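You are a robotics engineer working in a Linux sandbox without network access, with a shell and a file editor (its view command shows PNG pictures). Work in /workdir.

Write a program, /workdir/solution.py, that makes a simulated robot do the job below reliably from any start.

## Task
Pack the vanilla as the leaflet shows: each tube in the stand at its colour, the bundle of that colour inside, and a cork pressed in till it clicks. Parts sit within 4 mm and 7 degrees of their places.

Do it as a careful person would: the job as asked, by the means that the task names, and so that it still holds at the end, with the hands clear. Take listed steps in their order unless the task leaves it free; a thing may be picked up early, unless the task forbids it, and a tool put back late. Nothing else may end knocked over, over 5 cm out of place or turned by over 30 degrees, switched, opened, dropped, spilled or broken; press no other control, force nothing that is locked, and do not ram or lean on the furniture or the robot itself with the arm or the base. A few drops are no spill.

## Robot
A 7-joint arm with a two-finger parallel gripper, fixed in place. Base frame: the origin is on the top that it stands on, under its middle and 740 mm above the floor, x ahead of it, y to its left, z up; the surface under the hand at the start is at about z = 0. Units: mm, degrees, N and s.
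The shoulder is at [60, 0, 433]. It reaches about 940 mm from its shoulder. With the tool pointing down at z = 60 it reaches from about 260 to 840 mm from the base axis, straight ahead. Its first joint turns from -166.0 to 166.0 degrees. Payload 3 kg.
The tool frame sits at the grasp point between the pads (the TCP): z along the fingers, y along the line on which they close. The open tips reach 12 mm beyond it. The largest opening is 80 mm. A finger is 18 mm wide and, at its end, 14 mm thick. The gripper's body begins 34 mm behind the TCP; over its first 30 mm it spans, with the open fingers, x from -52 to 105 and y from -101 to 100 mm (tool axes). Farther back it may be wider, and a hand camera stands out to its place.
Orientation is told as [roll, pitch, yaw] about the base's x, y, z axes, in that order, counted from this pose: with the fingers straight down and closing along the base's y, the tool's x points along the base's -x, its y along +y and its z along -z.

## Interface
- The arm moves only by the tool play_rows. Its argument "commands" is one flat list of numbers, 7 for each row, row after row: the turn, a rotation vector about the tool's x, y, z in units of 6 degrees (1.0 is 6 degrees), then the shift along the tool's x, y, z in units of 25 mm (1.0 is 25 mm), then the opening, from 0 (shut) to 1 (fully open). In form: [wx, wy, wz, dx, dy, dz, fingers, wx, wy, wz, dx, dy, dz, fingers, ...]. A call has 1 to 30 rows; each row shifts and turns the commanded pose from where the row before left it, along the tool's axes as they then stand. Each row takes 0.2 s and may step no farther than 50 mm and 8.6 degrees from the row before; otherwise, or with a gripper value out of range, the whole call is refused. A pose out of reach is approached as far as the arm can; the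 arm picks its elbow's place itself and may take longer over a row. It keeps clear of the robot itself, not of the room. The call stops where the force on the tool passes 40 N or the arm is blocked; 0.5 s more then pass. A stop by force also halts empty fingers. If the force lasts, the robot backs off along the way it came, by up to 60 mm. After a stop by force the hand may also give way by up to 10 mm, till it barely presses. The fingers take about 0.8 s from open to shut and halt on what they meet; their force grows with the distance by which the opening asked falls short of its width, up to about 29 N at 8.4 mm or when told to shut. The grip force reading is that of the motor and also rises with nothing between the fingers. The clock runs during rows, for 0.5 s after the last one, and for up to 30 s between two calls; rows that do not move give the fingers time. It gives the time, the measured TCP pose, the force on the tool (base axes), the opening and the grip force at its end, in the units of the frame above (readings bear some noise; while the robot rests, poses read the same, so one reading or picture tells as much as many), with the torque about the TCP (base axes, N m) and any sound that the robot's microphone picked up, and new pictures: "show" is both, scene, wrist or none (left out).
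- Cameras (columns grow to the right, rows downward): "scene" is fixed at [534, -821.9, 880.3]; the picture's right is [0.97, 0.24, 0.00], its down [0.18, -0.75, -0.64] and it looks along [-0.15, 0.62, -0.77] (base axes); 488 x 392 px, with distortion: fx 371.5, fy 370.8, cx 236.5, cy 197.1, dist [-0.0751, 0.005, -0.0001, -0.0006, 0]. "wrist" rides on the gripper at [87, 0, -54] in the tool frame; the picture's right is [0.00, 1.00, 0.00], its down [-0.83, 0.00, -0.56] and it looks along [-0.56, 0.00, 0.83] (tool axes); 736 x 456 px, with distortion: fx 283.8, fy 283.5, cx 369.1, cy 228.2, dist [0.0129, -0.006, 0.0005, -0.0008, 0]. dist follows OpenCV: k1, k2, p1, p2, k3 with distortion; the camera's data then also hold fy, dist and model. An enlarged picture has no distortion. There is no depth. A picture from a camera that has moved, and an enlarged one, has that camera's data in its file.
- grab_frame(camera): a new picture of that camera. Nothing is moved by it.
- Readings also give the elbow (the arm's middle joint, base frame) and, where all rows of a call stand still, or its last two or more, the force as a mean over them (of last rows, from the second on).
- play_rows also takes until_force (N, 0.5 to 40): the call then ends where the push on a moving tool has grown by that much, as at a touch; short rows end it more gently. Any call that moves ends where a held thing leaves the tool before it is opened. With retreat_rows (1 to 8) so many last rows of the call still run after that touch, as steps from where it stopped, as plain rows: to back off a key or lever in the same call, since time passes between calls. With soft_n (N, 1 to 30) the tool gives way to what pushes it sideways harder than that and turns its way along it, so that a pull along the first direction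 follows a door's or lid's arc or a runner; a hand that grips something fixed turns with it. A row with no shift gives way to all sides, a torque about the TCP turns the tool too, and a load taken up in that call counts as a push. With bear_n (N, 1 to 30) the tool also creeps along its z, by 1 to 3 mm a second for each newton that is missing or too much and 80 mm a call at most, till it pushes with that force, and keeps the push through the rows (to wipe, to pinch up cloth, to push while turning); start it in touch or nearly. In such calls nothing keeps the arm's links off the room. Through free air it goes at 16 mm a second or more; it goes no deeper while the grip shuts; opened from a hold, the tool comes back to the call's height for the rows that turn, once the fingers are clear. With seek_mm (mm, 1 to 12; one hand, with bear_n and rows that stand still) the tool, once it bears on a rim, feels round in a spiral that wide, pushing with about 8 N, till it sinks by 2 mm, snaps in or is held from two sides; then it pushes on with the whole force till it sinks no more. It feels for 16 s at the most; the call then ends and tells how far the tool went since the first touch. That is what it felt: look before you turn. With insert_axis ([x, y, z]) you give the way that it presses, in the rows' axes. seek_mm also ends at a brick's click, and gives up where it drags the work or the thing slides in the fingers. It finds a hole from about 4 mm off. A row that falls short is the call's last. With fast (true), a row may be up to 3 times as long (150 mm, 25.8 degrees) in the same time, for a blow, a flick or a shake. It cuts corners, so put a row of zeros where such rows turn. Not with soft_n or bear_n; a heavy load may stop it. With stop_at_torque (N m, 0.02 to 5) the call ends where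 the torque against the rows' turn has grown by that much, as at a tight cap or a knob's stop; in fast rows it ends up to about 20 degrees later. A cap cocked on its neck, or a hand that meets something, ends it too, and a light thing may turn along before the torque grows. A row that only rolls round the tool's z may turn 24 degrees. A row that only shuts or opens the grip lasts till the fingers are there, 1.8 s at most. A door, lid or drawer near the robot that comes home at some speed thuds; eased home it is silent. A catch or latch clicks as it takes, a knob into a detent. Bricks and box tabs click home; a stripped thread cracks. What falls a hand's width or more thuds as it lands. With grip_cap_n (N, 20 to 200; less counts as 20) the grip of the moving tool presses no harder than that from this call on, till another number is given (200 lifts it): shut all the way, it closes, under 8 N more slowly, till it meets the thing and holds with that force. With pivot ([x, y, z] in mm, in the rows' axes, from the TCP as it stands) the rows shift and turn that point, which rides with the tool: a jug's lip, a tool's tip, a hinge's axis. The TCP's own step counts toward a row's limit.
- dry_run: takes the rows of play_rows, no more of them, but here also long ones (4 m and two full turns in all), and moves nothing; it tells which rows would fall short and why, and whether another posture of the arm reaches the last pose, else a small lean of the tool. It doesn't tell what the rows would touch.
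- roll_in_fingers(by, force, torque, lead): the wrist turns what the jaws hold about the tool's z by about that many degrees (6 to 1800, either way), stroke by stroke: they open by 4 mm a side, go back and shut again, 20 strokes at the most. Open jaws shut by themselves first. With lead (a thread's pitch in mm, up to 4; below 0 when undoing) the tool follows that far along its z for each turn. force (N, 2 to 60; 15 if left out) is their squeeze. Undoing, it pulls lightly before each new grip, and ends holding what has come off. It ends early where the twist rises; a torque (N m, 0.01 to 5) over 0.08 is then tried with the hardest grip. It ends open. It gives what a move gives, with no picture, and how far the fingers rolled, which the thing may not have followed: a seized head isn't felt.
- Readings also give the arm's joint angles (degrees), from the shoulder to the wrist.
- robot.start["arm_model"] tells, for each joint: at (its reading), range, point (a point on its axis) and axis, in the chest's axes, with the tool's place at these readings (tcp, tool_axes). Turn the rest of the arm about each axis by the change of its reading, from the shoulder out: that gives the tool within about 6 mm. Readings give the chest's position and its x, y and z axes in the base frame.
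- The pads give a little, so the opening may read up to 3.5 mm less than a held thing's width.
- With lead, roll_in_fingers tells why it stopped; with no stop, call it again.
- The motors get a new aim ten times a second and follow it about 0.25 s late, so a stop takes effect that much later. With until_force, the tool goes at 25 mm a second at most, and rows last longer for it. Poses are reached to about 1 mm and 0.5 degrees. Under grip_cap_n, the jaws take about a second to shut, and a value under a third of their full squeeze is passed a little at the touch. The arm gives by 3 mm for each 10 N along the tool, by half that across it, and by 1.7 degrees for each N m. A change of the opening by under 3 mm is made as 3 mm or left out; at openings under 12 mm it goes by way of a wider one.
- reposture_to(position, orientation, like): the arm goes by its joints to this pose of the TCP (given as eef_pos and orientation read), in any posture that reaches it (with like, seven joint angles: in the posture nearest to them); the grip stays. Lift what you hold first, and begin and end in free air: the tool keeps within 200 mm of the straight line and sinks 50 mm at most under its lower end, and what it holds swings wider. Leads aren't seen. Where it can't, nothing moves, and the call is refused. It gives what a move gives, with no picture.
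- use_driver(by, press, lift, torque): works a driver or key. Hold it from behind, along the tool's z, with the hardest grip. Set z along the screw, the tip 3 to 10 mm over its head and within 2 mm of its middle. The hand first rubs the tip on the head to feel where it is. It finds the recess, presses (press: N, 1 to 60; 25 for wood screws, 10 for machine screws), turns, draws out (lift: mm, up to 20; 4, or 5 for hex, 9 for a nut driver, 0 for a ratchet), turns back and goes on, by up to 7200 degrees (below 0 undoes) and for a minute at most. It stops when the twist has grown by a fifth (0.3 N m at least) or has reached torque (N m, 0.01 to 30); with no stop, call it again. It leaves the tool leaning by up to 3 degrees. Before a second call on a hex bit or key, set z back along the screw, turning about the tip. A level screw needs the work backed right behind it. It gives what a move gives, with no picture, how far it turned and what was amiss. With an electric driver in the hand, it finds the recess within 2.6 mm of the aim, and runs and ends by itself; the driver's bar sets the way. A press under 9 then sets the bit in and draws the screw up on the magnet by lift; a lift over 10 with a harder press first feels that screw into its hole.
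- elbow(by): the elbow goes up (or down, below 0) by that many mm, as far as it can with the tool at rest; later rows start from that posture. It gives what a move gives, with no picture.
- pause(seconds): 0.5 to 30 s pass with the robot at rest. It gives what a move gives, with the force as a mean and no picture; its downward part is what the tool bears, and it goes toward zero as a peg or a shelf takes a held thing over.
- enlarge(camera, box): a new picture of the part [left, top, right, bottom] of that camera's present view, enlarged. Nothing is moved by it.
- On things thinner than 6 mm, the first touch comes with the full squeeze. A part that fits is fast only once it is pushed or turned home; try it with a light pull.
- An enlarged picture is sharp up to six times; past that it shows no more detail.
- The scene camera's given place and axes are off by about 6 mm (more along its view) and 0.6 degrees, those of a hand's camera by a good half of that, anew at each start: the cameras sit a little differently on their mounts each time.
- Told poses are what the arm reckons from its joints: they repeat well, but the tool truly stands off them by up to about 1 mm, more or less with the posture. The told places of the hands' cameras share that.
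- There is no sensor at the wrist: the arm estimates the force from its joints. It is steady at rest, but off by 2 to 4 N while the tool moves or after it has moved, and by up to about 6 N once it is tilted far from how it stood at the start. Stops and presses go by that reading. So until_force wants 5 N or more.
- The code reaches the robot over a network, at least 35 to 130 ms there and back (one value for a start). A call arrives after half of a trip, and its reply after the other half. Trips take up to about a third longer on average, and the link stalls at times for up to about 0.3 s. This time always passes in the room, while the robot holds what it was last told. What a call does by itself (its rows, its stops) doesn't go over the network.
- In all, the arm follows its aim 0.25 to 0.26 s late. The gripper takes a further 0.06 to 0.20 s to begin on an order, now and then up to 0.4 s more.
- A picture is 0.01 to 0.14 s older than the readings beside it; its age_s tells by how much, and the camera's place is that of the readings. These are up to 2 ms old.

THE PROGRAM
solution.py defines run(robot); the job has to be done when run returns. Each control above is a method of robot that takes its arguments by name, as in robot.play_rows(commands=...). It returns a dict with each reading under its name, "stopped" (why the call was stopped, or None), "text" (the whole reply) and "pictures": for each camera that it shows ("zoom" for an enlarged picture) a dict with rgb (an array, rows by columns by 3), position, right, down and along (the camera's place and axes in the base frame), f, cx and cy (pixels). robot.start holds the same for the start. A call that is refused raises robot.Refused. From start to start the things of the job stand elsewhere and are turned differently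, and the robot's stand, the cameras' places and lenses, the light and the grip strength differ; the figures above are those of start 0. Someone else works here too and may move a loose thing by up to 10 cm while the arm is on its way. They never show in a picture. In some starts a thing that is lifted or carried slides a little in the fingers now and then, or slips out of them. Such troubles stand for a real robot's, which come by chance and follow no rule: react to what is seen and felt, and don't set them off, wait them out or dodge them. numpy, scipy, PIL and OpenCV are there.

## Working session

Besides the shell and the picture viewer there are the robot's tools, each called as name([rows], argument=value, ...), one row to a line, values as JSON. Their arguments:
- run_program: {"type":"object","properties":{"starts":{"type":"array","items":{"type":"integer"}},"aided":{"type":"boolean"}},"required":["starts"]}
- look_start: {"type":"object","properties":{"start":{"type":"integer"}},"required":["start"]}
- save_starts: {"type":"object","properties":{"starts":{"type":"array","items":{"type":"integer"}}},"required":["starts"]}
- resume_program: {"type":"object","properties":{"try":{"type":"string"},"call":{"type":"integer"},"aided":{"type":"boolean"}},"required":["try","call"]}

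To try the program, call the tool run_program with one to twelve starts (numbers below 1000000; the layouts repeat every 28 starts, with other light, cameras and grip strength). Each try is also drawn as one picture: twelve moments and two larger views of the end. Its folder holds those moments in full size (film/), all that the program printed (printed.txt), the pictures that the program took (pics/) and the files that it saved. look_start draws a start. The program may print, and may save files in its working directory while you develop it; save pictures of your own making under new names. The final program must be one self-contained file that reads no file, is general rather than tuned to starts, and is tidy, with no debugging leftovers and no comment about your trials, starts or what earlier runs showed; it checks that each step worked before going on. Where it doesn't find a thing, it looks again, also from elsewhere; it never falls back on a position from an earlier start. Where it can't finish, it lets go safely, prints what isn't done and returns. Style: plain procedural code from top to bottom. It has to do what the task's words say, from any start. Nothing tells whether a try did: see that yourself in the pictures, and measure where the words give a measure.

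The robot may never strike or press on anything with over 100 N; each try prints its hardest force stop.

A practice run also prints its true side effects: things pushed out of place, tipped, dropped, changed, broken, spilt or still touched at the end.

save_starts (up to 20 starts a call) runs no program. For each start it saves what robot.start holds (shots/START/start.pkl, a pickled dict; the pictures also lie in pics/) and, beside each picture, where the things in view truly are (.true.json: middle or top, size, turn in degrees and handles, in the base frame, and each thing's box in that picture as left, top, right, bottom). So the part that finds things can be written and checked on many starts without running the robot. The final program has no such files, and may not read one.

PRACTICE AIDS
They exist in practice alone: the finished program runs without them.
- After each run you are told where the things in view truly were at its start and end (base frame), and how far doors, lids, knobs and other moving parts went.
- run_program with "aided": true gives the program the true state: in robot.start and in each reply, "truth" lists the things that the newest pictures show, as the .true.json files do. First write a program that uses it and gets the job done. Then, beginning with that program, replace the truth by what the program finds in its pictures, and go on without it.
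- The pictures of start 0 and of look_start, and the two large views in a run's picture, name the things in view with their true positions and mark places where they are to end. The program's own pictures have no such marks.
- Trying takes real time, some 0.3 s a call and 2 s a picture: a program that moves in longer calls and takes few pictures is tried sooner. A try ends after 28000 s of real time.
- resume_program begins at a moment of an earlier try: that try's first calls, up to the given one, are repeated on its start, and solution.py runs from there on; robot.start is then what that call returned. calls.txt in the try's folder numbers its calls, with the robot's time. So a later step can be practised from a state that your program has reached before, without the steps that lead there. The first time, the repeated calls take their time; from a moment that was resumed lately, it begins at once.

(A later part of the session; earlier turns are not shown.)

run_program(starts=[41,42,43,44,46,47,50,51,52,53], aided=true)

```text
start 41: the program ran to its end; ended at 24 s after 29 calls; force stops 0; side effects: none; picture: runs/008_start41/film.png
truly, at the start (base frame, mm): vanilla stand middle [300.0, 233.0, 17.0], turned -138.0 degrees; red tied vanilla bundle middle [582.0, 247.0, 22.0], turned 0.0 degrees; yellow label tube middle [22.0, 308.0, 75.0], turned 174.0 degrees; yellow tied vanilla bundle middle [478.0, 248.0, 22.0], turned 0.0 degrees; green label tube middle [92.0, 294.0, 75.0], turned -83.0 degrees; green tied vanilla bundle middle [634.0, 247.0, 22.0], turned 0.0 degrees; blue label tube middle [12.0, 462.0, 75.0], turned 129.0 degrees; blue tied vanilla bundle middle [530.0, 248.0, 22.0], turned 0.0 degrees; cork stopper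 middle [581.0, 366.0, 13.0], turned -127.0 degrees; cork stopper middle [791.0, 88.0, 13.0], turned 65.0 degrees; cork stopper middle [564.0, 92.0, 13.0], turned 92.0 degrees; cork stopper middle [812.0, 299.0, 13.0], turned 142.0 degrees; drying rest middle [556.0, 247.0, 7.0], turned 0.0 degrees; vanilla leaflet middle [361.0, 568.0, 133.0], turned -2.0 degrees
truly, at the end (base frame, mm): vanilla stand middle [300.0, 233.0, 17.0], turned -138.0 degrees; red label tube middle [165.0, 412.0, 75.0], turned 170.0 degrees; red tied vanilla bundle middle [582.0, 247.0, 22.0], turned 0.0 degrees; yellow label tube middle [22.0, 308.0, 75.0], turned 174.0 degrees; yellow tied vanilla bundle middle [478.0, 248.0, 22.0], turned 0.0 degrees; green label tube middle [92.0, 294.0, 75.0], turned -83.0 degrees; green tied vanilla bundle middle [634.0, 247.0, 22.0], turned 0.0 degrees; blue label tube middle [12.0, 462.0, 75.0], turned 129.0 degrees; blue tied vanilla bundle middle [530.0, 248.0, 22.0], turned 0.0 degrees; cork stopper middle [581.0, 366.0, 13.0], turned -127.0 degrees; cork stopper middle [791.0, 88.0, 13.0], turned 65.0 degrees; cork stopper middle [564.0, 92.0, 13.0], turned 92.0 degrees; cork stopper middle [812.0, 299.0, 13.0], turned 142.0 degrees; drying rest middle [556.0, 247.0, 7.0], turned 0.0 degrees; vanilla leaflet middle [361.0, 568.0, 133.0], turned -2.0 degrees

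start 42: the program ran to its end; ended at 25 s after 29 calls; force stops 0; side effects: none; picture: runs/008_start42/film.png
truly, at the start (base frame, mm): vanilla stand middle [271.0, -368.0, 17.0], turned 3.0 degrees; red label tube middle [298.0, -111.0, 75.0], turned -18.0 degrees; red tied vanilla bundle middle [295.0, -745.0, 22.0], turned -112.0 degrees; yellow label tube middle [96.0, -216.0, 75.0], turned -12.0 degrees; yellow tied vanilla bundle middle [334.0, -648.0, 22.0], turned -112.0 degrees; green label tube middle [245.0, -265.0, 75.0], turned 169.0 degrees; green tied vanilla bundle middle [276.0, -793.0, 22.0], turned -112.0 degrees; blue label tube middle [391.0, -250.0, 75.0], turned 140.0 degrees; blue tied vanilla bundle middle [314.0, -696.0, 22.0], turned -112.0 degrees; cork stopper middle [163.0, -536.0, 13.0], turned 62.0 degrees; cork stopper middle [295.0, -494.0, 13.0], turned -11.0 degrees; cork stopper middle [105.0, -558.0, 13.0], turned -8.0 degrees; cork stopper middle [40.0, -690.0, 13.0], turned -9.0 degrees
truly, at the end (base frame, mm): vanilla stand middle [271.0, -368.0, 17.0], turned 3.0 degrees; red label tube middle [298.0, -111.0, 75.0], turned -18.0 degrees; red tied vanilla bundle middle [295.0, -745.0, 22.0], turned -112.0 degrees; yellow label tube middle [96.0, -216.0, 75.0], turned -12.0 degrees; yellow tied vanilla bundle middle [334.0, -648.0, 22.0], turned -112.0 degrees; green label tube middle [245.0, -265.0, 75.0], turned 169.0 degrees; green tied vanilla bundle middle [276.0, -793.0, 22.0], turned -112.0 degrees; blue label tube middle [391.0, -250.0, 75.0], turned 140.0 degrees; blue tied vanilla bundle middle [314.0, -696.0, 22.0], turned -112.0 degrees; cork stopper middle [163.0, -536.0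, 13.0], turned 62.0 degrees; cork stopper middle [295.0, -494.0, 13.0], turned -11.0 degrees; cork stopper middle [105.0, -558.0, 13.0], turned -8.0 degrees; cork stopper middle [40.0, -690.0, 13.0], turned -9.0 degrees; vanilla leaflet middle [537.0, -396.0, 133.0], turned -92.0 degrees; drying rest middle [305.0, -720.0, 7.0], turned -112.0 degrees

start 43: the program ran to its end; ended at 31 s after 33 calls; force stops 0; side effects: none; picture: runs/008_start43/film.png
truly, at the start (base frame, mm): vanilla stand middle [341.0, 531.0, 17.0], turned -76.0 degrees; red label tube middle [418.0, 740.0, 75.0], turned -23.0 degrees; red tied vanilla bundle middle [293.0, 225.0, 22.0], turned -99.0 degrees; yellow label tube middle [167.0, 731.0, 75.0], turned -66.0 degrees; yellow tied vanilla bundle middle [309.0, 328.0, 22.0], turned -99.0 degrees; green label tube middle [203.0, 617.0, 75.0], turned -166.0 degrees; green tied vanilla bundle middle [285.0, 174.0, 22.0], turned -99.0 degrees; blue label tube middle [366.0, 826.0, 75.0], turned -13.0 degrees; blue tied vanilla bundle middle [301.0, 277.0, 22.0], turned -99.0 degrees; cork stopper middle [231.0, 502.0, 13.0], turned -78.0 degrees; cork stopper middle [185.0, 318.0, 13.0], turned -3.0 degrees; cork stopper middle [141.0, 599.0, 13.0], turned -40.0 degrees; cork stopper middle [348.0, 62.0, 13.0], turned 45.0 degrees; vanilla leaflet middle [543.0, 468.0, 133.0], turned -93.0 degrees; drying rest middle [297.0, 251.0, 7.0], turned -99.0 degrees
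truly, at the end (base frame, mm): vanilla stand middle [341.0, 531.0, 17.0], turned -76.0 degrees; red label tube middle [418.0, 740.0, 75.0], turned -23.0 degrees; red tied vanilla bundle middle [293.0, 225.0, 22.0], turned -99.0 degrees; yellow label tube middle [167.0, 731.0, 75.0], turned -66.0 degrees; yellow tied vanilla bundle middle [309.0, 328.0, 22.0], turned -99.0 degrees; green label tube middle [203.0, 617.0, 75.0], turned -166.0 degrees; green tied vanilla bundle middle [285.0, 174.0, 22.0], turned -99.0 degrees; blue label tube middle [366.0, 826.0, 75.0], turned -13.0 degrees; blue tied vanilla bundle middle [301.0, 277.0, 22.0], turned -99.0 degrees; cork stopper middle [231.0, 502.0, 13.0], turned -78.0 degrees; cork stopper middle [185.0, 318.0, 13.0], turned -3.0 degrees; cork stopper middle [141.0, 599.0, 13.0], turned -40.0 degrees; cork stopper middle [348.0, 62.0, 13.0], turned 45.0 degrees; vanilla leaflet middle [543.0, 468.0, 133.0], turned -93.0 degrees; drying rest middle [297.0, 251.0, 7.0], turned -99.0 degrees

start 44: the program ran to its end; ended at 24 s after 29 calls; force stops 0; side effects: none; picture: runs/008_start44/film.png
truly, at the start (base frame, mm): vanilla stand middle [290.0, -269.0, 17.0], turned 72.0 degrees; red label tube middle [409.0, -30.0, 75.0], turned -84.0 degrees; red tied vanilla bundle middle [337.0, -575.0, 22.0], turned -78.0 degrees; yellow label tube middle [242.0, 126.0, 75.0], turned 38.0 degrees; yellow tied vanilla bundle middle [315.0, -474.0, 22.0], turned -78.0 degrees; green label tube middle [212.0, 1.0, 75.0], turned 171.0 degrees; green tied vanilla bundle middle [348.0, -626.0, 22.0], turned -78.0 degrees; blue label tube middle [341.0, 79.0, 75.0], turned 70.0 degrees; blue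 tied vanilla bundle middle [326.0, -524.0, 22.0], turned -78.0 degrees; cork stopper middle [422.0, -321.0, 13.0], turned 96.0 degrees; cork stopper middle [173.0, -509.0, 13.0], turned 135.0 degrees; cork stopper middle [125.0, -212.0, 13.0], turned 101.0 degrees; cork stopper middle [162.0, -734.0, 13.0], turned 159.0 degrees; drying rest middle [332.0, -550.0, 7.0], turned -78.0 degrees; vanilla leaflet middle [562.0, -255.0, 133.0], turned -90.0 degrees
truly, at the end (base frame, mm): vanilla stand middle [290.0, -269.0, 17.0], turned 72.0 degrees; red label tube middle [409.0, -30.0, 75.0], turned -84.0 degrees; red tied vanilla bundle middle [337.0, -575.0, 22.0], turned -78.0 degrees; yellow label tube middle [242.0, 126.0, 75.0], turned 38.0 degrees; yellow tied vanilla bundle middle [315.0, -474.0, 22.0], turned -78.0 degrees; green label tube middle [212.0, 1.0, 75.0], turned 171.0 degrees; green tied vanilla bundle middle [348.0, -626.0, 22.0], turned -78.0 degrees; blue tied vanilla bundle middle [326.0, -524.0, 22.0], turned -78.0 degrees; cork stopper middle [422.0, -321.0, 13.0], turned 96.0 degrees; cork stopper middle [173.0, -509.0, 13.0], turned 135.0 degrees; cork stopper middle [125.0, -212.0, 13.0], turned 101.0 degrees; cork stopper middle [162.0, -734.0, 13.0], turned 159.0 degrees; vanilla leaflet middle [562.0, -255.0, 133.0], turned -90.0 degrees; drying rest middle [332.0, -550.0, 7.0], turned -78.0 degrees

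start 46: the program ran to its end; ended at 23 s after 29 calls; force stops 0; side effects: none; picture: runs/008_start46/film.png
truly, at the start (base frame, mm): vanilla stand middle [417.0, 16.0, 17.0], turned -48.0 degrees; red label tube middle [592.0, 46.0, 75.0], turned -61.0 degrees; red tied vanilla bundle middle [233.0, -115.0, 22.0], turned -103.0 degrees; yellow label tube middle [654.0, 278.0, 75.0], turned -99.0 degrees; yellow tied vanilla bundle middle [257.0, -14.0, 22.0], turned -103.0 degrees; green label tube middle [559.0, -6.0, 75.0], turned 169.0 degrees; green tied vanilla bundle middle [222.0, -166.0, 22.0], turned -103.0 degrees; blue label tube middle [739.0, 126.0, 75.0], turned 158.0 degrees; blue tied vanilla bundle middle [245.0, -64.0, 22.0], turned -103.0 degrees; cork stopper middle [382.0, -235.0, 13.0], turned 114.0 degrees; cork stopper middle [-7.0, -199.0, 13.0], turned 58.0 degrees; cork stopper middle [249.0, -291.0, 13.0], turned -112.0 degrees; cork stopper middle [81.0, -194.0, 13.0], turned 86.0 degrees; drying rest middle [239.0, -90.0, 7.0], turned -103.0 degrees
truly, at the end (base frame, mm): vanilla stand middle [417.0, 16.0, 17.0], turned -48.0 degrees; red label tube middle [592.0, 46.0, 75.0], turned -61.0 degrees; red tied vanilla bundle middle [233.0, -115.0, 22.0], turned -103.0 degrees; yellow label tube middle [654.0, 278.0, 75.0], turned -99.0 degrees; yellow tied vanilla bundle middle [257.0, -14.0, 22.0], turned -103.0 degrees; green label tube middle [559.0, -6.0, 75.0], turned 169.0 degrees; green tied vanilla bundle middle [222.0, -166.0, 22.0], turned -103.0 degrees; blue label tube middle [739.0, 126.0, 75.0], turned 158.0 degrees; blue tied vanilla bundle middle [245.0, -64.0, 22.0], turned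 -103.0 degrees; cork stopper middle [382.0, -235.0, 13.0], turned 114.0 degrees; cork stopper middle [-7.0, -199.0, 13.0], turned 58.0 degrees; cork stopper middle [249.0, -291.0, 13.0], turned -112.0 degrees; cork stopper middle [81.0, -194.0, 13.0], turned 86.0 degrees; drying rest middle [239.0, -90.0, 7.0], turned -103.0 degrees; vanilla leaflet middle [631.0, -196.0, 133.0], turned -134.0 degrees

start 47: the program ran to its end; ended at 25 s after 29 calls; force stops 0; side effects: none; picture: runs/008_start47/film.png
truly, at the start (base frame, mm): vanilla stand middle [575.0, 213.0, 17.0], turned -36.0 degrees; red label tube middle [817.0, 211.0, 75.0], turned -124.0 degrees; red tied vanilla bundle middle [463.0, -102.0, 22.0], turned -133.0 degrees; yellow label tube middle [692.0, 431.0, 75.0], turned -58.0 degrees; yellow tied vanilla bundle middle [534.0, -27.0, 22.0], turned -133.0 degrees; green label tube middle [761.0, 352.0, 75.0], turned -26.0 degrees; green tied vanilla bundle middle [428.0, -140.0, 22.0], turned -133.0 degrees; blue label tube middle [874.0, 375.0, 75.0], turned 155.0 degrees; blue tied vanilla bundle middle [499.0, -65.0, 22.0], turned -133.0 degrees; cork stopper middle [336.0, 159.0, 13.0], turned 108.0 degrees; cork stopper middle [697.0, 47.0, 13.0], turned -43.0 degrees; cork stopper middle [293.0, -28.0, 13.0], turned -38.0 degrees; cork stopper middle [251.0, 265.0, 13.0], turned -51.0 degrees; drying rest middle [481.0, -83.0, 7.0], turned -133.0 degrees
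truly, at the end (base frame, mm): vanilla stand middle [575.0, 213.0, 17.0], turned -36.0 degrees; red label tube middle [817.0, 211.0, 75.0], turned -124.0 degrees; red tied vanilla bundle middle [463.0, -102.0, 22.0], turned -133.0 degrees; yellow label tube middle [692.0, 431.0, 75.0], turned -58.0 degrees; yellow tied vanilla bundle middle [534.0, -27.0, 22.0], turned -133.0 degrees; green label tube middle [761.0, 352.0, 75.0], turned -26.0 degrees; green tied vanilla bundle middle [428.0, -140.0, 22.0], turned -133.0 degrees; blue label tube middle [874.0, 375.0, 75.0], turned 155.0 degrees; blue tied vanilla bundle middle [499.0, -65.0, 22.0], turned -133.0 degrees; cork stopper middle [336.0, 159.0, 13.0], turned 108.0 degrees; cork stopper middle [697.0, 47.0, 13.0], turned -43.0 degrees; cork stopper middle [293.0, -28.0, 13.0], turned -38.0 degrees; cork stopper middle [251.0, 265.0, 13.0], turned -51.0 degrees; drying rest middle [481.0, -83.0, 7.0], turned -133.0 degrees; vanilla leaflet middle [805.0, -27.0, 133.0], turned -135.0 degrees

start 50: the program ran to its end; ended at 25 s after 29 calls; force stops 0; side effects: none; picture: runs/008_start50/film.png
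truly, at the start (base frame, mm): vanilla stand middle [509.0, 184.0, 17.0], turned -46.0 degrees; red label tube middle [615.0, 223.0, 75.0], turned 150.0 degrees; red tied vanilla bundle middle [318.0, -35.0, 22.0], turned -149.0 degrees; yellow label tube middle [632.0, 381.0, 75.0], turned -119.0 degrees; yellow tied vanilla bundle middle [407.0, 19.0, 22.0], turned -149.0 degrees; green label tube middle [695.0, 226.0, 75.0], turned -36.0 degrees; green tied vanilla bundle middle [273.0, -62.0, 22.0], turned -149.0 degrees; blue label tube middle [712.0, 410.0, 75.0], turned 173.0 degrees; blue tied vanilla bundle middle [362.0, -8.0, 22.0], turned -149.0 degrees; cork stopper middle [403.0, 145.0, 13.0], turned -94.0 degrees; cork stopper middle [228.0, -195.0, 13.0], turned -147.0 degrees; cork stopper middle [195.0, 7.0, 13.0], turned 147.0 degrees; cork stopper middle [352.0, 279.0, 13.0], turned -47.0 degrees
truly, at the end (base frame, mm): vanilla stand middle [509.0, 184.0, 17.0], turned -46.0 degrees; red label tube middle [615.0, 223.0, 75.0], turned 150.0 degrees; red tied vanilla bundle middle [318.0, -35.0, 22.0], turned -149.0 degrees; yellow label tube middle [632.0, 381.0, 75.0], turned -119.0 degrees; yellow tied vanilla bundle middle [407.0, 19.0, 22.0], turned -149.0 degrees; green label tube middle [695.0, 226.0, 75.0], turned -36.0 degrees; green tied vanilla bundle middle [273.0, -62.0, 22.0], turned -149.0 degrees; blue label tube middle [712.0, 410.0, 75.0], turned 173.0 degrees; blue tied vanilla bundle middle [362.0, -8.0, 22.0], turned -149.0 degrees; cork stopper middle [403.0, 145.0, 13.0], turned -94.0 degrees; cork stopper middle [228.0, -195.0, 13.0], turned -147.0 degrees; cork stopper middle [195.0, 7.0, 13.0], turned 147.0 degrees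; cork stopper middle [352.0, 279.0, 13.0], turned -47.0 degrees; vanilla leaflet middle [713.0, 18.0, 133.0], turned -138.0 degrees; drying rest middle [340.0, -22.0, 7.0], turned -149.0 degrees

start 51: the program ran to its end; ended at 25 s after 29 calls; force stops 0; side effects: none; picture: runs/008_start51/film.png
truly, at the start (base frame, mm): vanilla stand middle [209.0, -283.0, 17.0], turned -30.0 degrees; red label tube middle [332.0, -126.0, 75.0], turned 6.0 degrees; red tied vanilla bundle middle [287.0, -560.0, 22.0], turned -84.0 degrees; yellow label tube middle [294.0, 15.0, 75.0], turned 53.0 degrees; yellow tied vanilla bundle middle [276.0, -457.0, 22.0], turned -84.0 degrees; green label tube middle [182.0, -88.0, 75.0], turned -19.0 degrees; green tied vanilla bundle middle [292.0, -612.0, 22.0], turned -84.0 degrees; blue label tube middle [262.0, -69.0, 75.0], turned 68.0 degrees; blue tied vanilla bundle middle [281.0, -508.0, 22.0], turned -84.0 degrees; cork stopper middle [281.0, -725.0, 13.0], turned 146.0 degrees; cork stopper middle [107.0, -595.0, 13.0], turned -128.0 degrees; cork stopper middle [395.0, -532.0, 13.0], turned -134.0 degrees; cork stopper middle [451.0, -617.0, 13.0], turned 9.0 degrees; vanilla leaflet middle [533.0, -208.0, 133.0], turned -88.0 degrees
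truly, at the end (base frame, mm): vanilla stand middle [209.0, -283.0, 17.0], turned -30.0 degrees; red label tube middle [332.0, -126.0, 75.0], turned 6.0 degrees; red tied vanilla bundle middle [287.0, -560.0, 22.0], turned -84.0 degrees; yellow tied vanilla bundle middle [276.0, -457.0, 22.0], turned -84.0 degrees; green tied vanilla bundle middle [292.0, -612.0, 22.0], turned -84.0 degrees; blue label tube middle [262.0, -69.0, 75.0], turned 68.0 degrees; blue tied vanilla bundle middle [281.0, -508.0, 22.0], turned -84.0 degrees; cork stopper middle [281.0, -725.0, 13.0], turned 146.0 degrees; cork stopper middle [107.0, -595.0, 13.0], turned -128.0 degrees; cork stopper middle [395.0, -532.0, 13.0], turned -134.0 degrees; cork stopper middle [451.0, -617.0, 13.0], turned 9.0 degrees; vanilla leaflet middle [533.0, -208.0, 133.0], turned -88.0 degrees; drying rest middle [284.0, -534.0, 7.0], turned -84.0 degrees

start 52: the program ran to its end; ended at 24 s after 30 calls; force stops 0; side effects: none; picture: runs/008_start52/film.png
truly, at the start (base frame, mm): vanilla stand middle [441.0, 224.0, 17.0], turned 49.0 degrees; red label tube middle [629.0, 286.0, 75.0], turned -24.0 degrees; red tied vanilla bundle middle [275.0, -56.0, 22.0], turned -119.0 degrees; yellow label tube middle [612.0, 441.0, 75.0], turned -72.0 degrees; yellow tied vanilla bundle middle [326.0, 35.0, 22.0], turned -119.0 degrees; green label tube middle [429.0, 335.0, 75.0], turned -27.0 degrees; green tied vanilla bundle middle [250.0, -101.0, 22.0], turned -119.0 degrees; blue label tube middle [715.0, 288.0, 75.0], turned -135.0 degrees; blue tied vanilla bundle middle [300.0, -10.0, 22.0], turned -119.0 degrees; cork stopper middle [249.0, 338.0, 13.0], turned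 145.0 degrees; cork stopper middle [249.0, 225.0, 13.0], turned -154.0 degrees; cork stopper middle [368.0, 273.0, 13.0], turned 28.0 degrees; cork stopper middle [340.0, 396.0, 13.0], turned -23.0 degrees; vanilla leaflet middle [729.0, 112.0, 133.0], turned -134.0 degrees
truly, at the end (base frame, mm): vanilla stand middle [441.0, 224.0, 17.0], turned 49.0 degrees; red label tube middle [629.0, 286.0, 75.0], turned -24.0 degrees; red tied vanilla bundle middle [275.0, -56.0, 22.0], turned -119.0 degrees; yellow label tube middle [612.0, 441.0, 75.0], turned -72.0 degrees; yellow tied vanilla bundle middle [326.0, 35.0, 22.0], turned -119.0 degrees; green label tube middle [429.0, 335.0, 75.0], turned -27.0 degrees; green tied vanilla bundle middle [250.0, -101.0, 22.0], turned -119.0 degrees; blue label tube middle [715.0, 288.0, 75.0], turned -135.0 degrees; blue tied vanilla bundle middle [300.0, -10.0, 22.0], turned -119.0 degrees; cork stopper middle [249.0, 338.0, 13.0], turned 145.0 degrees; cork stopper middle [249.0, 225.0, 13.0], turned -154.0 degrees; cork stopper middle [368.0, 273.0, 13.0], turned 28.0 degrees; cork stopper middle [340.0, 396.0, 13.0], turned -23.0 degrees; drying rest middle [288.0, -33.0, 7.0], turned -119.0 degrees; vanilla leaflet middle [729.0, 112.0, 133.0], turned -134.0 degrees

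start 53: the program ran to its end; ended at 24 s after 29 calls; force stops 0; side effects: none; picture: runs/008_start53/film.png
truly, at the start (base frame, mm): vanilla stand middle [299.0, 521.0, 17.0], turned -78.0 degrees; red label tube middle [427.0, 591.0, 75.0], turned 25.0 degrees; red tied vanilla bundle middle [338.0, 205.0, 22.0], turned -88.0 degrees; yellow label tube middle [343.0, 799.0, 75.0], turned -74.0 degrees; yellow tied vanilla bundle middle [334.0, 309.0, 22.0], turned -88.0 degrees; green label tube middle [275.0, 801.0, 75.0], turned 123.0 degrees; green tied vanilla bundle middle [340.0, 154.0, 22.0], turned -88.0 degrees; blue label tube middle [425.0, 697.0, 75.0], turned 4.0 degrees; blue tied vanilla bundle middle [336.0, 257.0, 22.0], turned -88.0 degrees; cork stopper middle [415.0, 482.0, 13.0], turned 147.0 degrees; cork stopper middle [141.0, 592.0, 13.0], turned -162.0 degrees; cork stopper middle [222.0, 191.0, 13.0], turned -76.0 degrees; cork stopper middle [193.0, 521.0, 13.0], turned 18.0 degrees; drying rest middle [337.0, 231.0, 7.0], turned -88.0 degrees; vanilla leaflet middle [568.0, 580.0, 133.0], turned -88.0 degrees
truly, at the end (base frame, mm): vanilla stand middle [299.0, 521.0, 17.0], turned -78.0 degrees; red label tube middle [427.0, 591.0, 75.0], turned 25.0 degrees; red tied vanilla bundle middle [338.0, 205.0, 22.0], turned -88.0 degrees; yellow label tube middle [343.0, 799.0, 75.0], turned -74.0 degrees; yellow tied vanilla bundle middle [334.0, 309.0, 22.0], turned -88.0 degrees; green label tube middle [275.0, 801.0, 75.0], turned 123.0 degrees; green tied vanilla bundle middle [340.0, 154.0, 22.0], turned -88.0 degrees; blue label tube middle [425.0, 697.0, 75.0], turned 4.0 degrees; blue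 tied vanilla bundle middle [336.0, 257.0, 22.0], turned -88.0 degrees; cork stopper middle [415.0, 482.0, 13.0], turned 147.0 degrees; cork stopper middle [141.0, 592.0, 13.0], turned -162.0 degrees; cork stopper middle [222.0, 191.0, 13.0], turned -76.0 degrees; cork stopper middle [193.0, 521.0, 13.0], turned 18.0 degrees; vanilla leaflet middle [568.0, 580.0, 133.0], turned -88.0 degrees; drying rest middle [337.0, 231.0, 7.0], turned -88.0 degrees
```

```bash
cd /workdir && ls && cat src/10_geom.py && cat src/20_arm.py
```

```text
base.py
kin.py
mont.py
ov.py
pics
rect.py
runs
shots
solution.py
src
start0
t.py
v
import itertools
from types import SimpleNamespace

import cv2
import numpy as np
from scipy import ndimage, optimize
from scipy.spatial.transform import Rotation

UP = np.array([0.0, 0.0, 1.0])
DOWN_AXES = np.diag([-1.0, 1.0, -1.0])


def turn(axis, angle):
    """Rotation matrices about axis 0, 1 or 2, by angles in radians."""
    angle = np.asarray(angle, float)
    i, j = (axis + 1) % 3, (axis + 2) % 3
    m = np.zeros(angle.shape + (3, 3))
    m[..., axis, axis] = 1
    m[..., i, i] = m[..., j, j] = np.cos(angle)
    m[..., j, i] = np.sin(angle)
    m[..., i, j] = -m[..., j, i]
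    return m


def frame(origin=(0, 0, 0), axes=np.eye(3)):
    """Poses as 4 x 4 matrices."""
    origin, axes = np.asarray(origin, float), np.asarray(axes, float)
    pose = np.zeros(np.broadcast_shapes(origin.shape[:-1], axes.shape[:-2]) + (4, 4))
    pose[..., :3, :3], pose[..., :3, 3], pose[..., 3, 3] = axes, origin, 1
    return pose


def along(origin, axis):
    """A pose whose z lies along the axis and whose y is level."""
    axis = np.asarray(axis, float)
    lean = np.arctan2(np.hypot(axis[..., 0], axis[..., 1]), axis[..., 2])
    return frame(origin, turn(2, np.arctan2(axis[..., 1], axis[..., 0])) @ turn(1, lean))


def apply(pose, points):
    return np.asarray(points, float) @ np.swapaxes(pose[..., :3, :3], -1, -2) + pose[..., None, :3, 3]


def shifted(pose, by):
    pose = np.array(pose)
    pose[..., :3, 3] += by
    return pose


def rotation_vector(axes):
    return Rotation.from_matrix(axes.reshape(-1, 3, 3)).as_rotvec().reshape(axes.shape[:-1])


def norm(vectors):
    return np.linalg.norm(vectors, axis=-1)


def skin(low, high, pitch):
    """Points over the faces of a box."""
    ticks = [np.linspace(a, b, int(np.ceil((b - a) / pitch)) + 1) for a, b in zip(low, high)]
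    points = np.array(list(itertools.product(*ticks)))
    return points[(np.isclose(points, low) | np.isclose(points, high)).any(1)]


def rings(heights, radius, count=48):
    """Points on circles about the z axis."""
    angles = np.linspace(0, 2 * np.pi, count, endpoint=False)
    return np.array([[radius * np.cos(a), radius * np.sin(a), z] for z in heights for a in angles])


def balls(points, radius):
    return np.column_stack([points, np.full(len(points), float(radius))])
SHOULDER = np.array([60.0, 0.0, 433.0])
UPPER_ARM, FOREARM, WRIST = np.array([[82.5, 0, 316], [-82.5, 0, 384], [-88, 0, 207]])
LIMITS = np.radians([[-164, 164], [-99, 99], [-164, 164], [22, 174], [-164, 164], [-33, 140], [-209, 119]])
ELBOW_BALLS = np.array([[0, -55, 0, 70], [0, 55, 0, 70], [-55, 0, 50, 80]])
FOREARM_BALLS = np.array([[0, 0, -290, 66], [0, 0, -245, 66], [0, 30, -200, 62], [0, 65, -160, 52], [0, 80, -110, 50],
                          [0, 85, -55, 54], [0, 80, 0, 64], [0, 35, 0, 66], [0, -5, 0, 62]])
WRIST_BALLS = np.array([[-45, 0, 0, 64], [-88, 0, -45, 60], [-88, 0, 0, 60], [-88, 0, 35, 56], [-88, 0, 65, 54]])
HAND_BALLS = np.vstack([
    balls(skin([-19, -101, -62], [19, 101, -35], 14), 3), balls(skin([-26, -101, -96], [26, 101, -76], 21), 6),
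    balls(skin([-50, -15, -90], [-50, 15, -47], 15), 5), balls(skin([-28, -85, -145], [28, -45, -115], 21), 7),
    balls(rings([-112], 38, 16), 9), balls(skin([0, 50, -110], [0, 98, -110], 16), 14),
    balls(np.linspace([35, 0, -95], [80, 0, -70], 5), 11), [[87, -7, -60, 23], [87, 7, -60, 23]]])
FINGER_BALLS = np.vstack([balls(skin([-9, 0, -8], [9, 14, 12], 10), 0), balls(skin([-10, 8, -20], [10, 21, -20], 10), 0),
                          balls(skin([-10, 8, -30], [10, 26, -30], 10), 0)])
CLEAR = 40.0


def chain(q):
    """The links' axes, the elbow, the wrist and the tool's pose at these joint angles."""
    axes = [turn(2, q[..., 0])]
    for k in range(1, 7):
        axes.append(axes[-1] @ turn(2 - k % 2, q[..., k]))
    elbow = SHOULDER + axes[2] @ UPPER_ARM
    wrist = elbow + axes[3] @ FOREARM
    return axes, elbow, wrist, frame(wrist + axes[5] @ WRIST, axes[6])


def tool_at(q):
    return chain(q)[3]


def postures(tools):
    """Joint angles for each tool pose over a sweep of the last joint; NaN where there are none."""
    last = np.arange(LIMITS[6, 0] + 0.1, LIMITS[6, 1] - 0.1, 0.06)
    sixth = tools[:, None, :3, :3] @ turn(2, -last)
    reach = tools[:, None, :3, 3] - sixth @ WRIST - SHOULDER
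    a, b = norm(UPPER_ARM), norm(FOREARM)
    straight = np.arctan2(UPPER_ARM[0], UPPER_ARM[2]) - np.arctan2(FOREARM[0], FOREARM[2])
    seen6 = np.einsum("...ji,...j->...i", sixth, reach)
    with np.errstate(invalid="ignore"):
        q4 = straight + np.arccos((norm(reach) ** 2 - a * a - b * b) / (2 * a * b))
        seen4 = FOREARM + turn(1, -q4) @ UPPER_ARM
        twist = np.arcsin(-seen6[..., 1] / seen4[..., 0])
    found = []
    for q5 in (twist, np.pi - twist):
        q6 = np.arctan2(np.cos(q5) * seen4[..., 0], seen4[..., 2]) - np.arctan2(seen6[..., 0], seen6[..., 2])
        third = sixth @ turn(1, -q6) @ turn(2, -q5) @ turn(1, -q4)
        for s in (1, -1):
            q1 = np.arctan2(s * third[..., 1, 2], s * third[..., 0, 2])
            q2 = s * np.arccos(np.clip(third[..., 2, 2], -1, 1))
            q3 = np.arctan2(s * third[..., 2, 1], -s * third[..., 2, 0])
            found.append(np.stack(np.broadcast_arrays(q1, q2, q3, q4, q5, q6, last), -1))
    middle = LIMITS.mean(1)
    return (np.concatenate(found, 1) - middle + np.pi) % (2 * np.pi) - np.pi + middle


def follow(q, goal):
    """The joint angles after a short straight move to the goal, by the least joint motion, as the arm does it."""
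    for _ in range(4):
        axes, elbow, wrist, tool = chain(q)
        tip = tool[..., :3, 3]
        spins = [axes[k][..., 2 - k % 2] for k in range(7)]
        hubs = [SHOULDER, SHOULDER, SHOULDER, elbow, wrist, wrist, tip]
        rates = np.stack([np.concatenate([np.cross(s, tip - h) / 1000, s], -1) for s, h in zip(spins, hubs)], -1)
        across = np.swapaxes(rates, -1, -2)
        twist = rotation_vector(goal[..., :3, :3] @ np.swapaxes(tool[..., :3, :3], -1, -2))
        error = np.concatenate([(goal[..., :3, 3] - tip) / 1000, twist], -1)
        step = across @ np.linalg.solve(rates @ across + 1e-5 * np.eye(6), error[..., None])
        q = q + np.clip(step[..., 0], -0.25, 0.25)
    return q


def strain(q):
    """How awkward a posture is; endless beyond the joints' limits."""
    room = np.minimum(q - LIMITS[:, 0], LIMITS[:, 1] - q)
    cost = (np.maximum(0, 1 - room / 0.35) ** 2).sum(-1) * 2 + 0.25 * q[..., 2] ** 2 + 0.2 * q[..., 4] ** 2
    return np.where((room > 0.04).all(-1), cost, np.inf)


def solid(pose, half, radius=0.0):
    """An obstacle: a box, rounded about its z by the radius."""
    return np.linalg.inv(pose), np.array(half, float), radius, pose[:3, 3], np.abs(pose[:3, :3]) @ np.add(half, [radius, radius, 0])


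def clearance(points, radii, solids):
    """For each set of balls, the least distance to the solids, up to CLEAR."""
    flat = points.reshape(-1, 3)
    radii = np.broadcast_to(radii, points.shape[:-1]).reshape(-1)
    least = np.full(len(flat), CLEAR)
    x, y, z, reach = *np.array(flat.T), radii + CLEAR
    for inverse, half, radius, centre, extent in solids:
        near = np.flatnonzero(z - reach < centre[2] + extent[2])
        near = near[np.abs(x[near] - centre[0]) < extent[0] + reach[near]]
        near = near[np.abs(y[near] - centre[1]) < extent[1] + reach[near]]
        out = np.abs(apply(inverse, flat[near])) - half
        side = norm(np.maximum(out[:, :2], 0)) + np.minimum(out[:, :2].max(1), 0) - radius
        apart = np.where((side > 0) & (out[:, 2] > 0), np.hypot(side, out[:, 2]), np.maximum(side, out[:, 2]))
        least[near] = np.minimum(least[near], apart - radii[near])
    return least.reshape(points.shape[:-1]).min(-1)


def hand_shape(opening, load=np.zeros((0, 4))):
    finger = FINGER_BALLS + [0, opening / 2, 0, 0]
    return np.vstack([HAND_BALLS, finger, finger * [1, -1, 1, 1], load])


def hand_clearance(tools, shape, solids):
    return clearance(apply(tools, shape[:, :3]), shape[:, 3], solids)


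def arm_clearance(q, solids):
    axes, elbow, wrist, _ = chain(q)
    parts = (ELBOW_BALLS, elbow, 3), (FOREARM_BALLS, wrist, 4), (WRIST_BALLS, wrist, 5)
    points = np.concatenate([apply(frame(origin, axes[k]), part[:, :3]) for part, origin, k in parts], -2)
    return clearance(points, np.concatenate([part[:, 3] for part, _, _ in parts]), solids)


def whole_clearance(q, shape, solids):
    return np.minimum(hand_clearance(tool_at(q), shape, solids), arm_clearance(q, solids))


def cramp(room):
    """The cost of having only this much room; endless where things touch."""
    return np.where(room > 1, 3 * np.maximum(0, 1 - room / 20) ** 2 + 0.3 * (1 - room / CLEAR), np.inf)


def rate_poses(tools, shape, solids, rise, near):
    """For each tool pose: a cost, and the best posture from which the tool can go down to it by the rise."""
    heights = np.linspace(0, rise, int(np.ceil(rise / 20)) + 1)
    costs, tops = np.full(len(tools), np.inf), np.zeros((len(tools), 7))
    room = hand_clearance(tools, shape, solids)
    free = np.flatnonzero(room > 1)
    q = postures(tools[free])
    cost = strain(q) + 0.15 * norm(q - near)
    cost[np.isnan(cost)] = np.inf
    valid = np.isfinite(cost)
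    cost[valid] += cramp(arm_clearance(q[valid], solids))
    best = np.argsort(cost, 1)[:, :12:3]
    row, column = np.nonzero(np.isfinite(np.take_along_axis(cost, best, 1)))
    if not len(row):
        return costs, tops
    q, index = q[row, best[row, column]], free[row]
    some = np.unique(index)
    worst = np.zeros(len(q))
    for height in heights:
        room[some] = np.minimum(room[some], hand_clearance(shifted(tools[some], height * UP), shape, solids))
        goal = shifted(tools[index], height * UP)
        q = follow(q, goal)
        missed = norm(tool_at(q)[:, :3, 3] - goal[:, :3, 3]) > 1
        worst = np.maximum(worst, np.where(missed, np.inf, strain(q) + cramp(arm_clearance(q, solids))))
    total = worst + cramp(room[index]) + 0.15 * norm(q - near)
    order = np.argsort(-total)
    costs[index[order]], tops[index[order]] = total[order], q[order]
    return costs, tops


def joint_path(start, goal, shape, solids, chance):
    """Postures that lead from start to goal in straight joint moves clear of the solids, or None."""
    ends = np.array([start, goal])
    end_room, end_tips = whole_clearance(ends, shape, solids), tool_at(ends)[:, :3, 3]

    def passable(a, b, wanted):
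        q = np.linspace(a, b, int(np.abs(b - a).max() / 0.025) + 2)
        tools = tool_at(q)
        way = norm(tools[:, None, :3, 3] - end_tips) + 100 * np.abs(q[:, None] - ends).max(-1)
        needed = np.minimum(wanted, (end_room - 1.5 + 0.12 * way).min(1))
        return all((whole_clearance(q[part], shape, solids) >= needed[part]).all() for part in (np.s_[::5], np.s_[:]))

    def raised(q, height):
        for _ in range(int(height / 40)):
            higher = follow(q, shifted(tool_at(q), 40 * UP))
            q = higher if np.isfinite(strain(higher)) else q
        return q

    for wanted in (30, 15, 6):
        if passable(start, goal, wanted):
            return [goal]
        leaves = [[]] + [[q] for q in (raised(start, h) for h in (80, 160, 280)) if passable(start, q, wanted)]
        enters = [[]] + [[q] for q in (raised(goal, h) for h in (80, 160, 280)) if passable(q, goal, wanted)]
        ways = [[start] + a + b + [goal] for a in leaves for b in enters if a or b]
        for _ in range(60):
            via = start + chance.uniform(0.2, 0.8) * (goal - start) + chance.normal([0, -0.3, 0, -0.2, 0, 0, 0], 0.35)
            if np.isfinite(strain(via)):
                ways.append([start] + leaves[chance.integers(len(leaves))] + [via] + enters[chance.integers(len(enters))] + [goal])
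        for way in sorted(ways, key=lambda way: norm(np.diff(way, axis=0)).sum() + 0.3 * len(way)):
            if all(passable(a, b, wanted) for a, b in zip(way, way[1:])):
                return way[1:]
    return None
```

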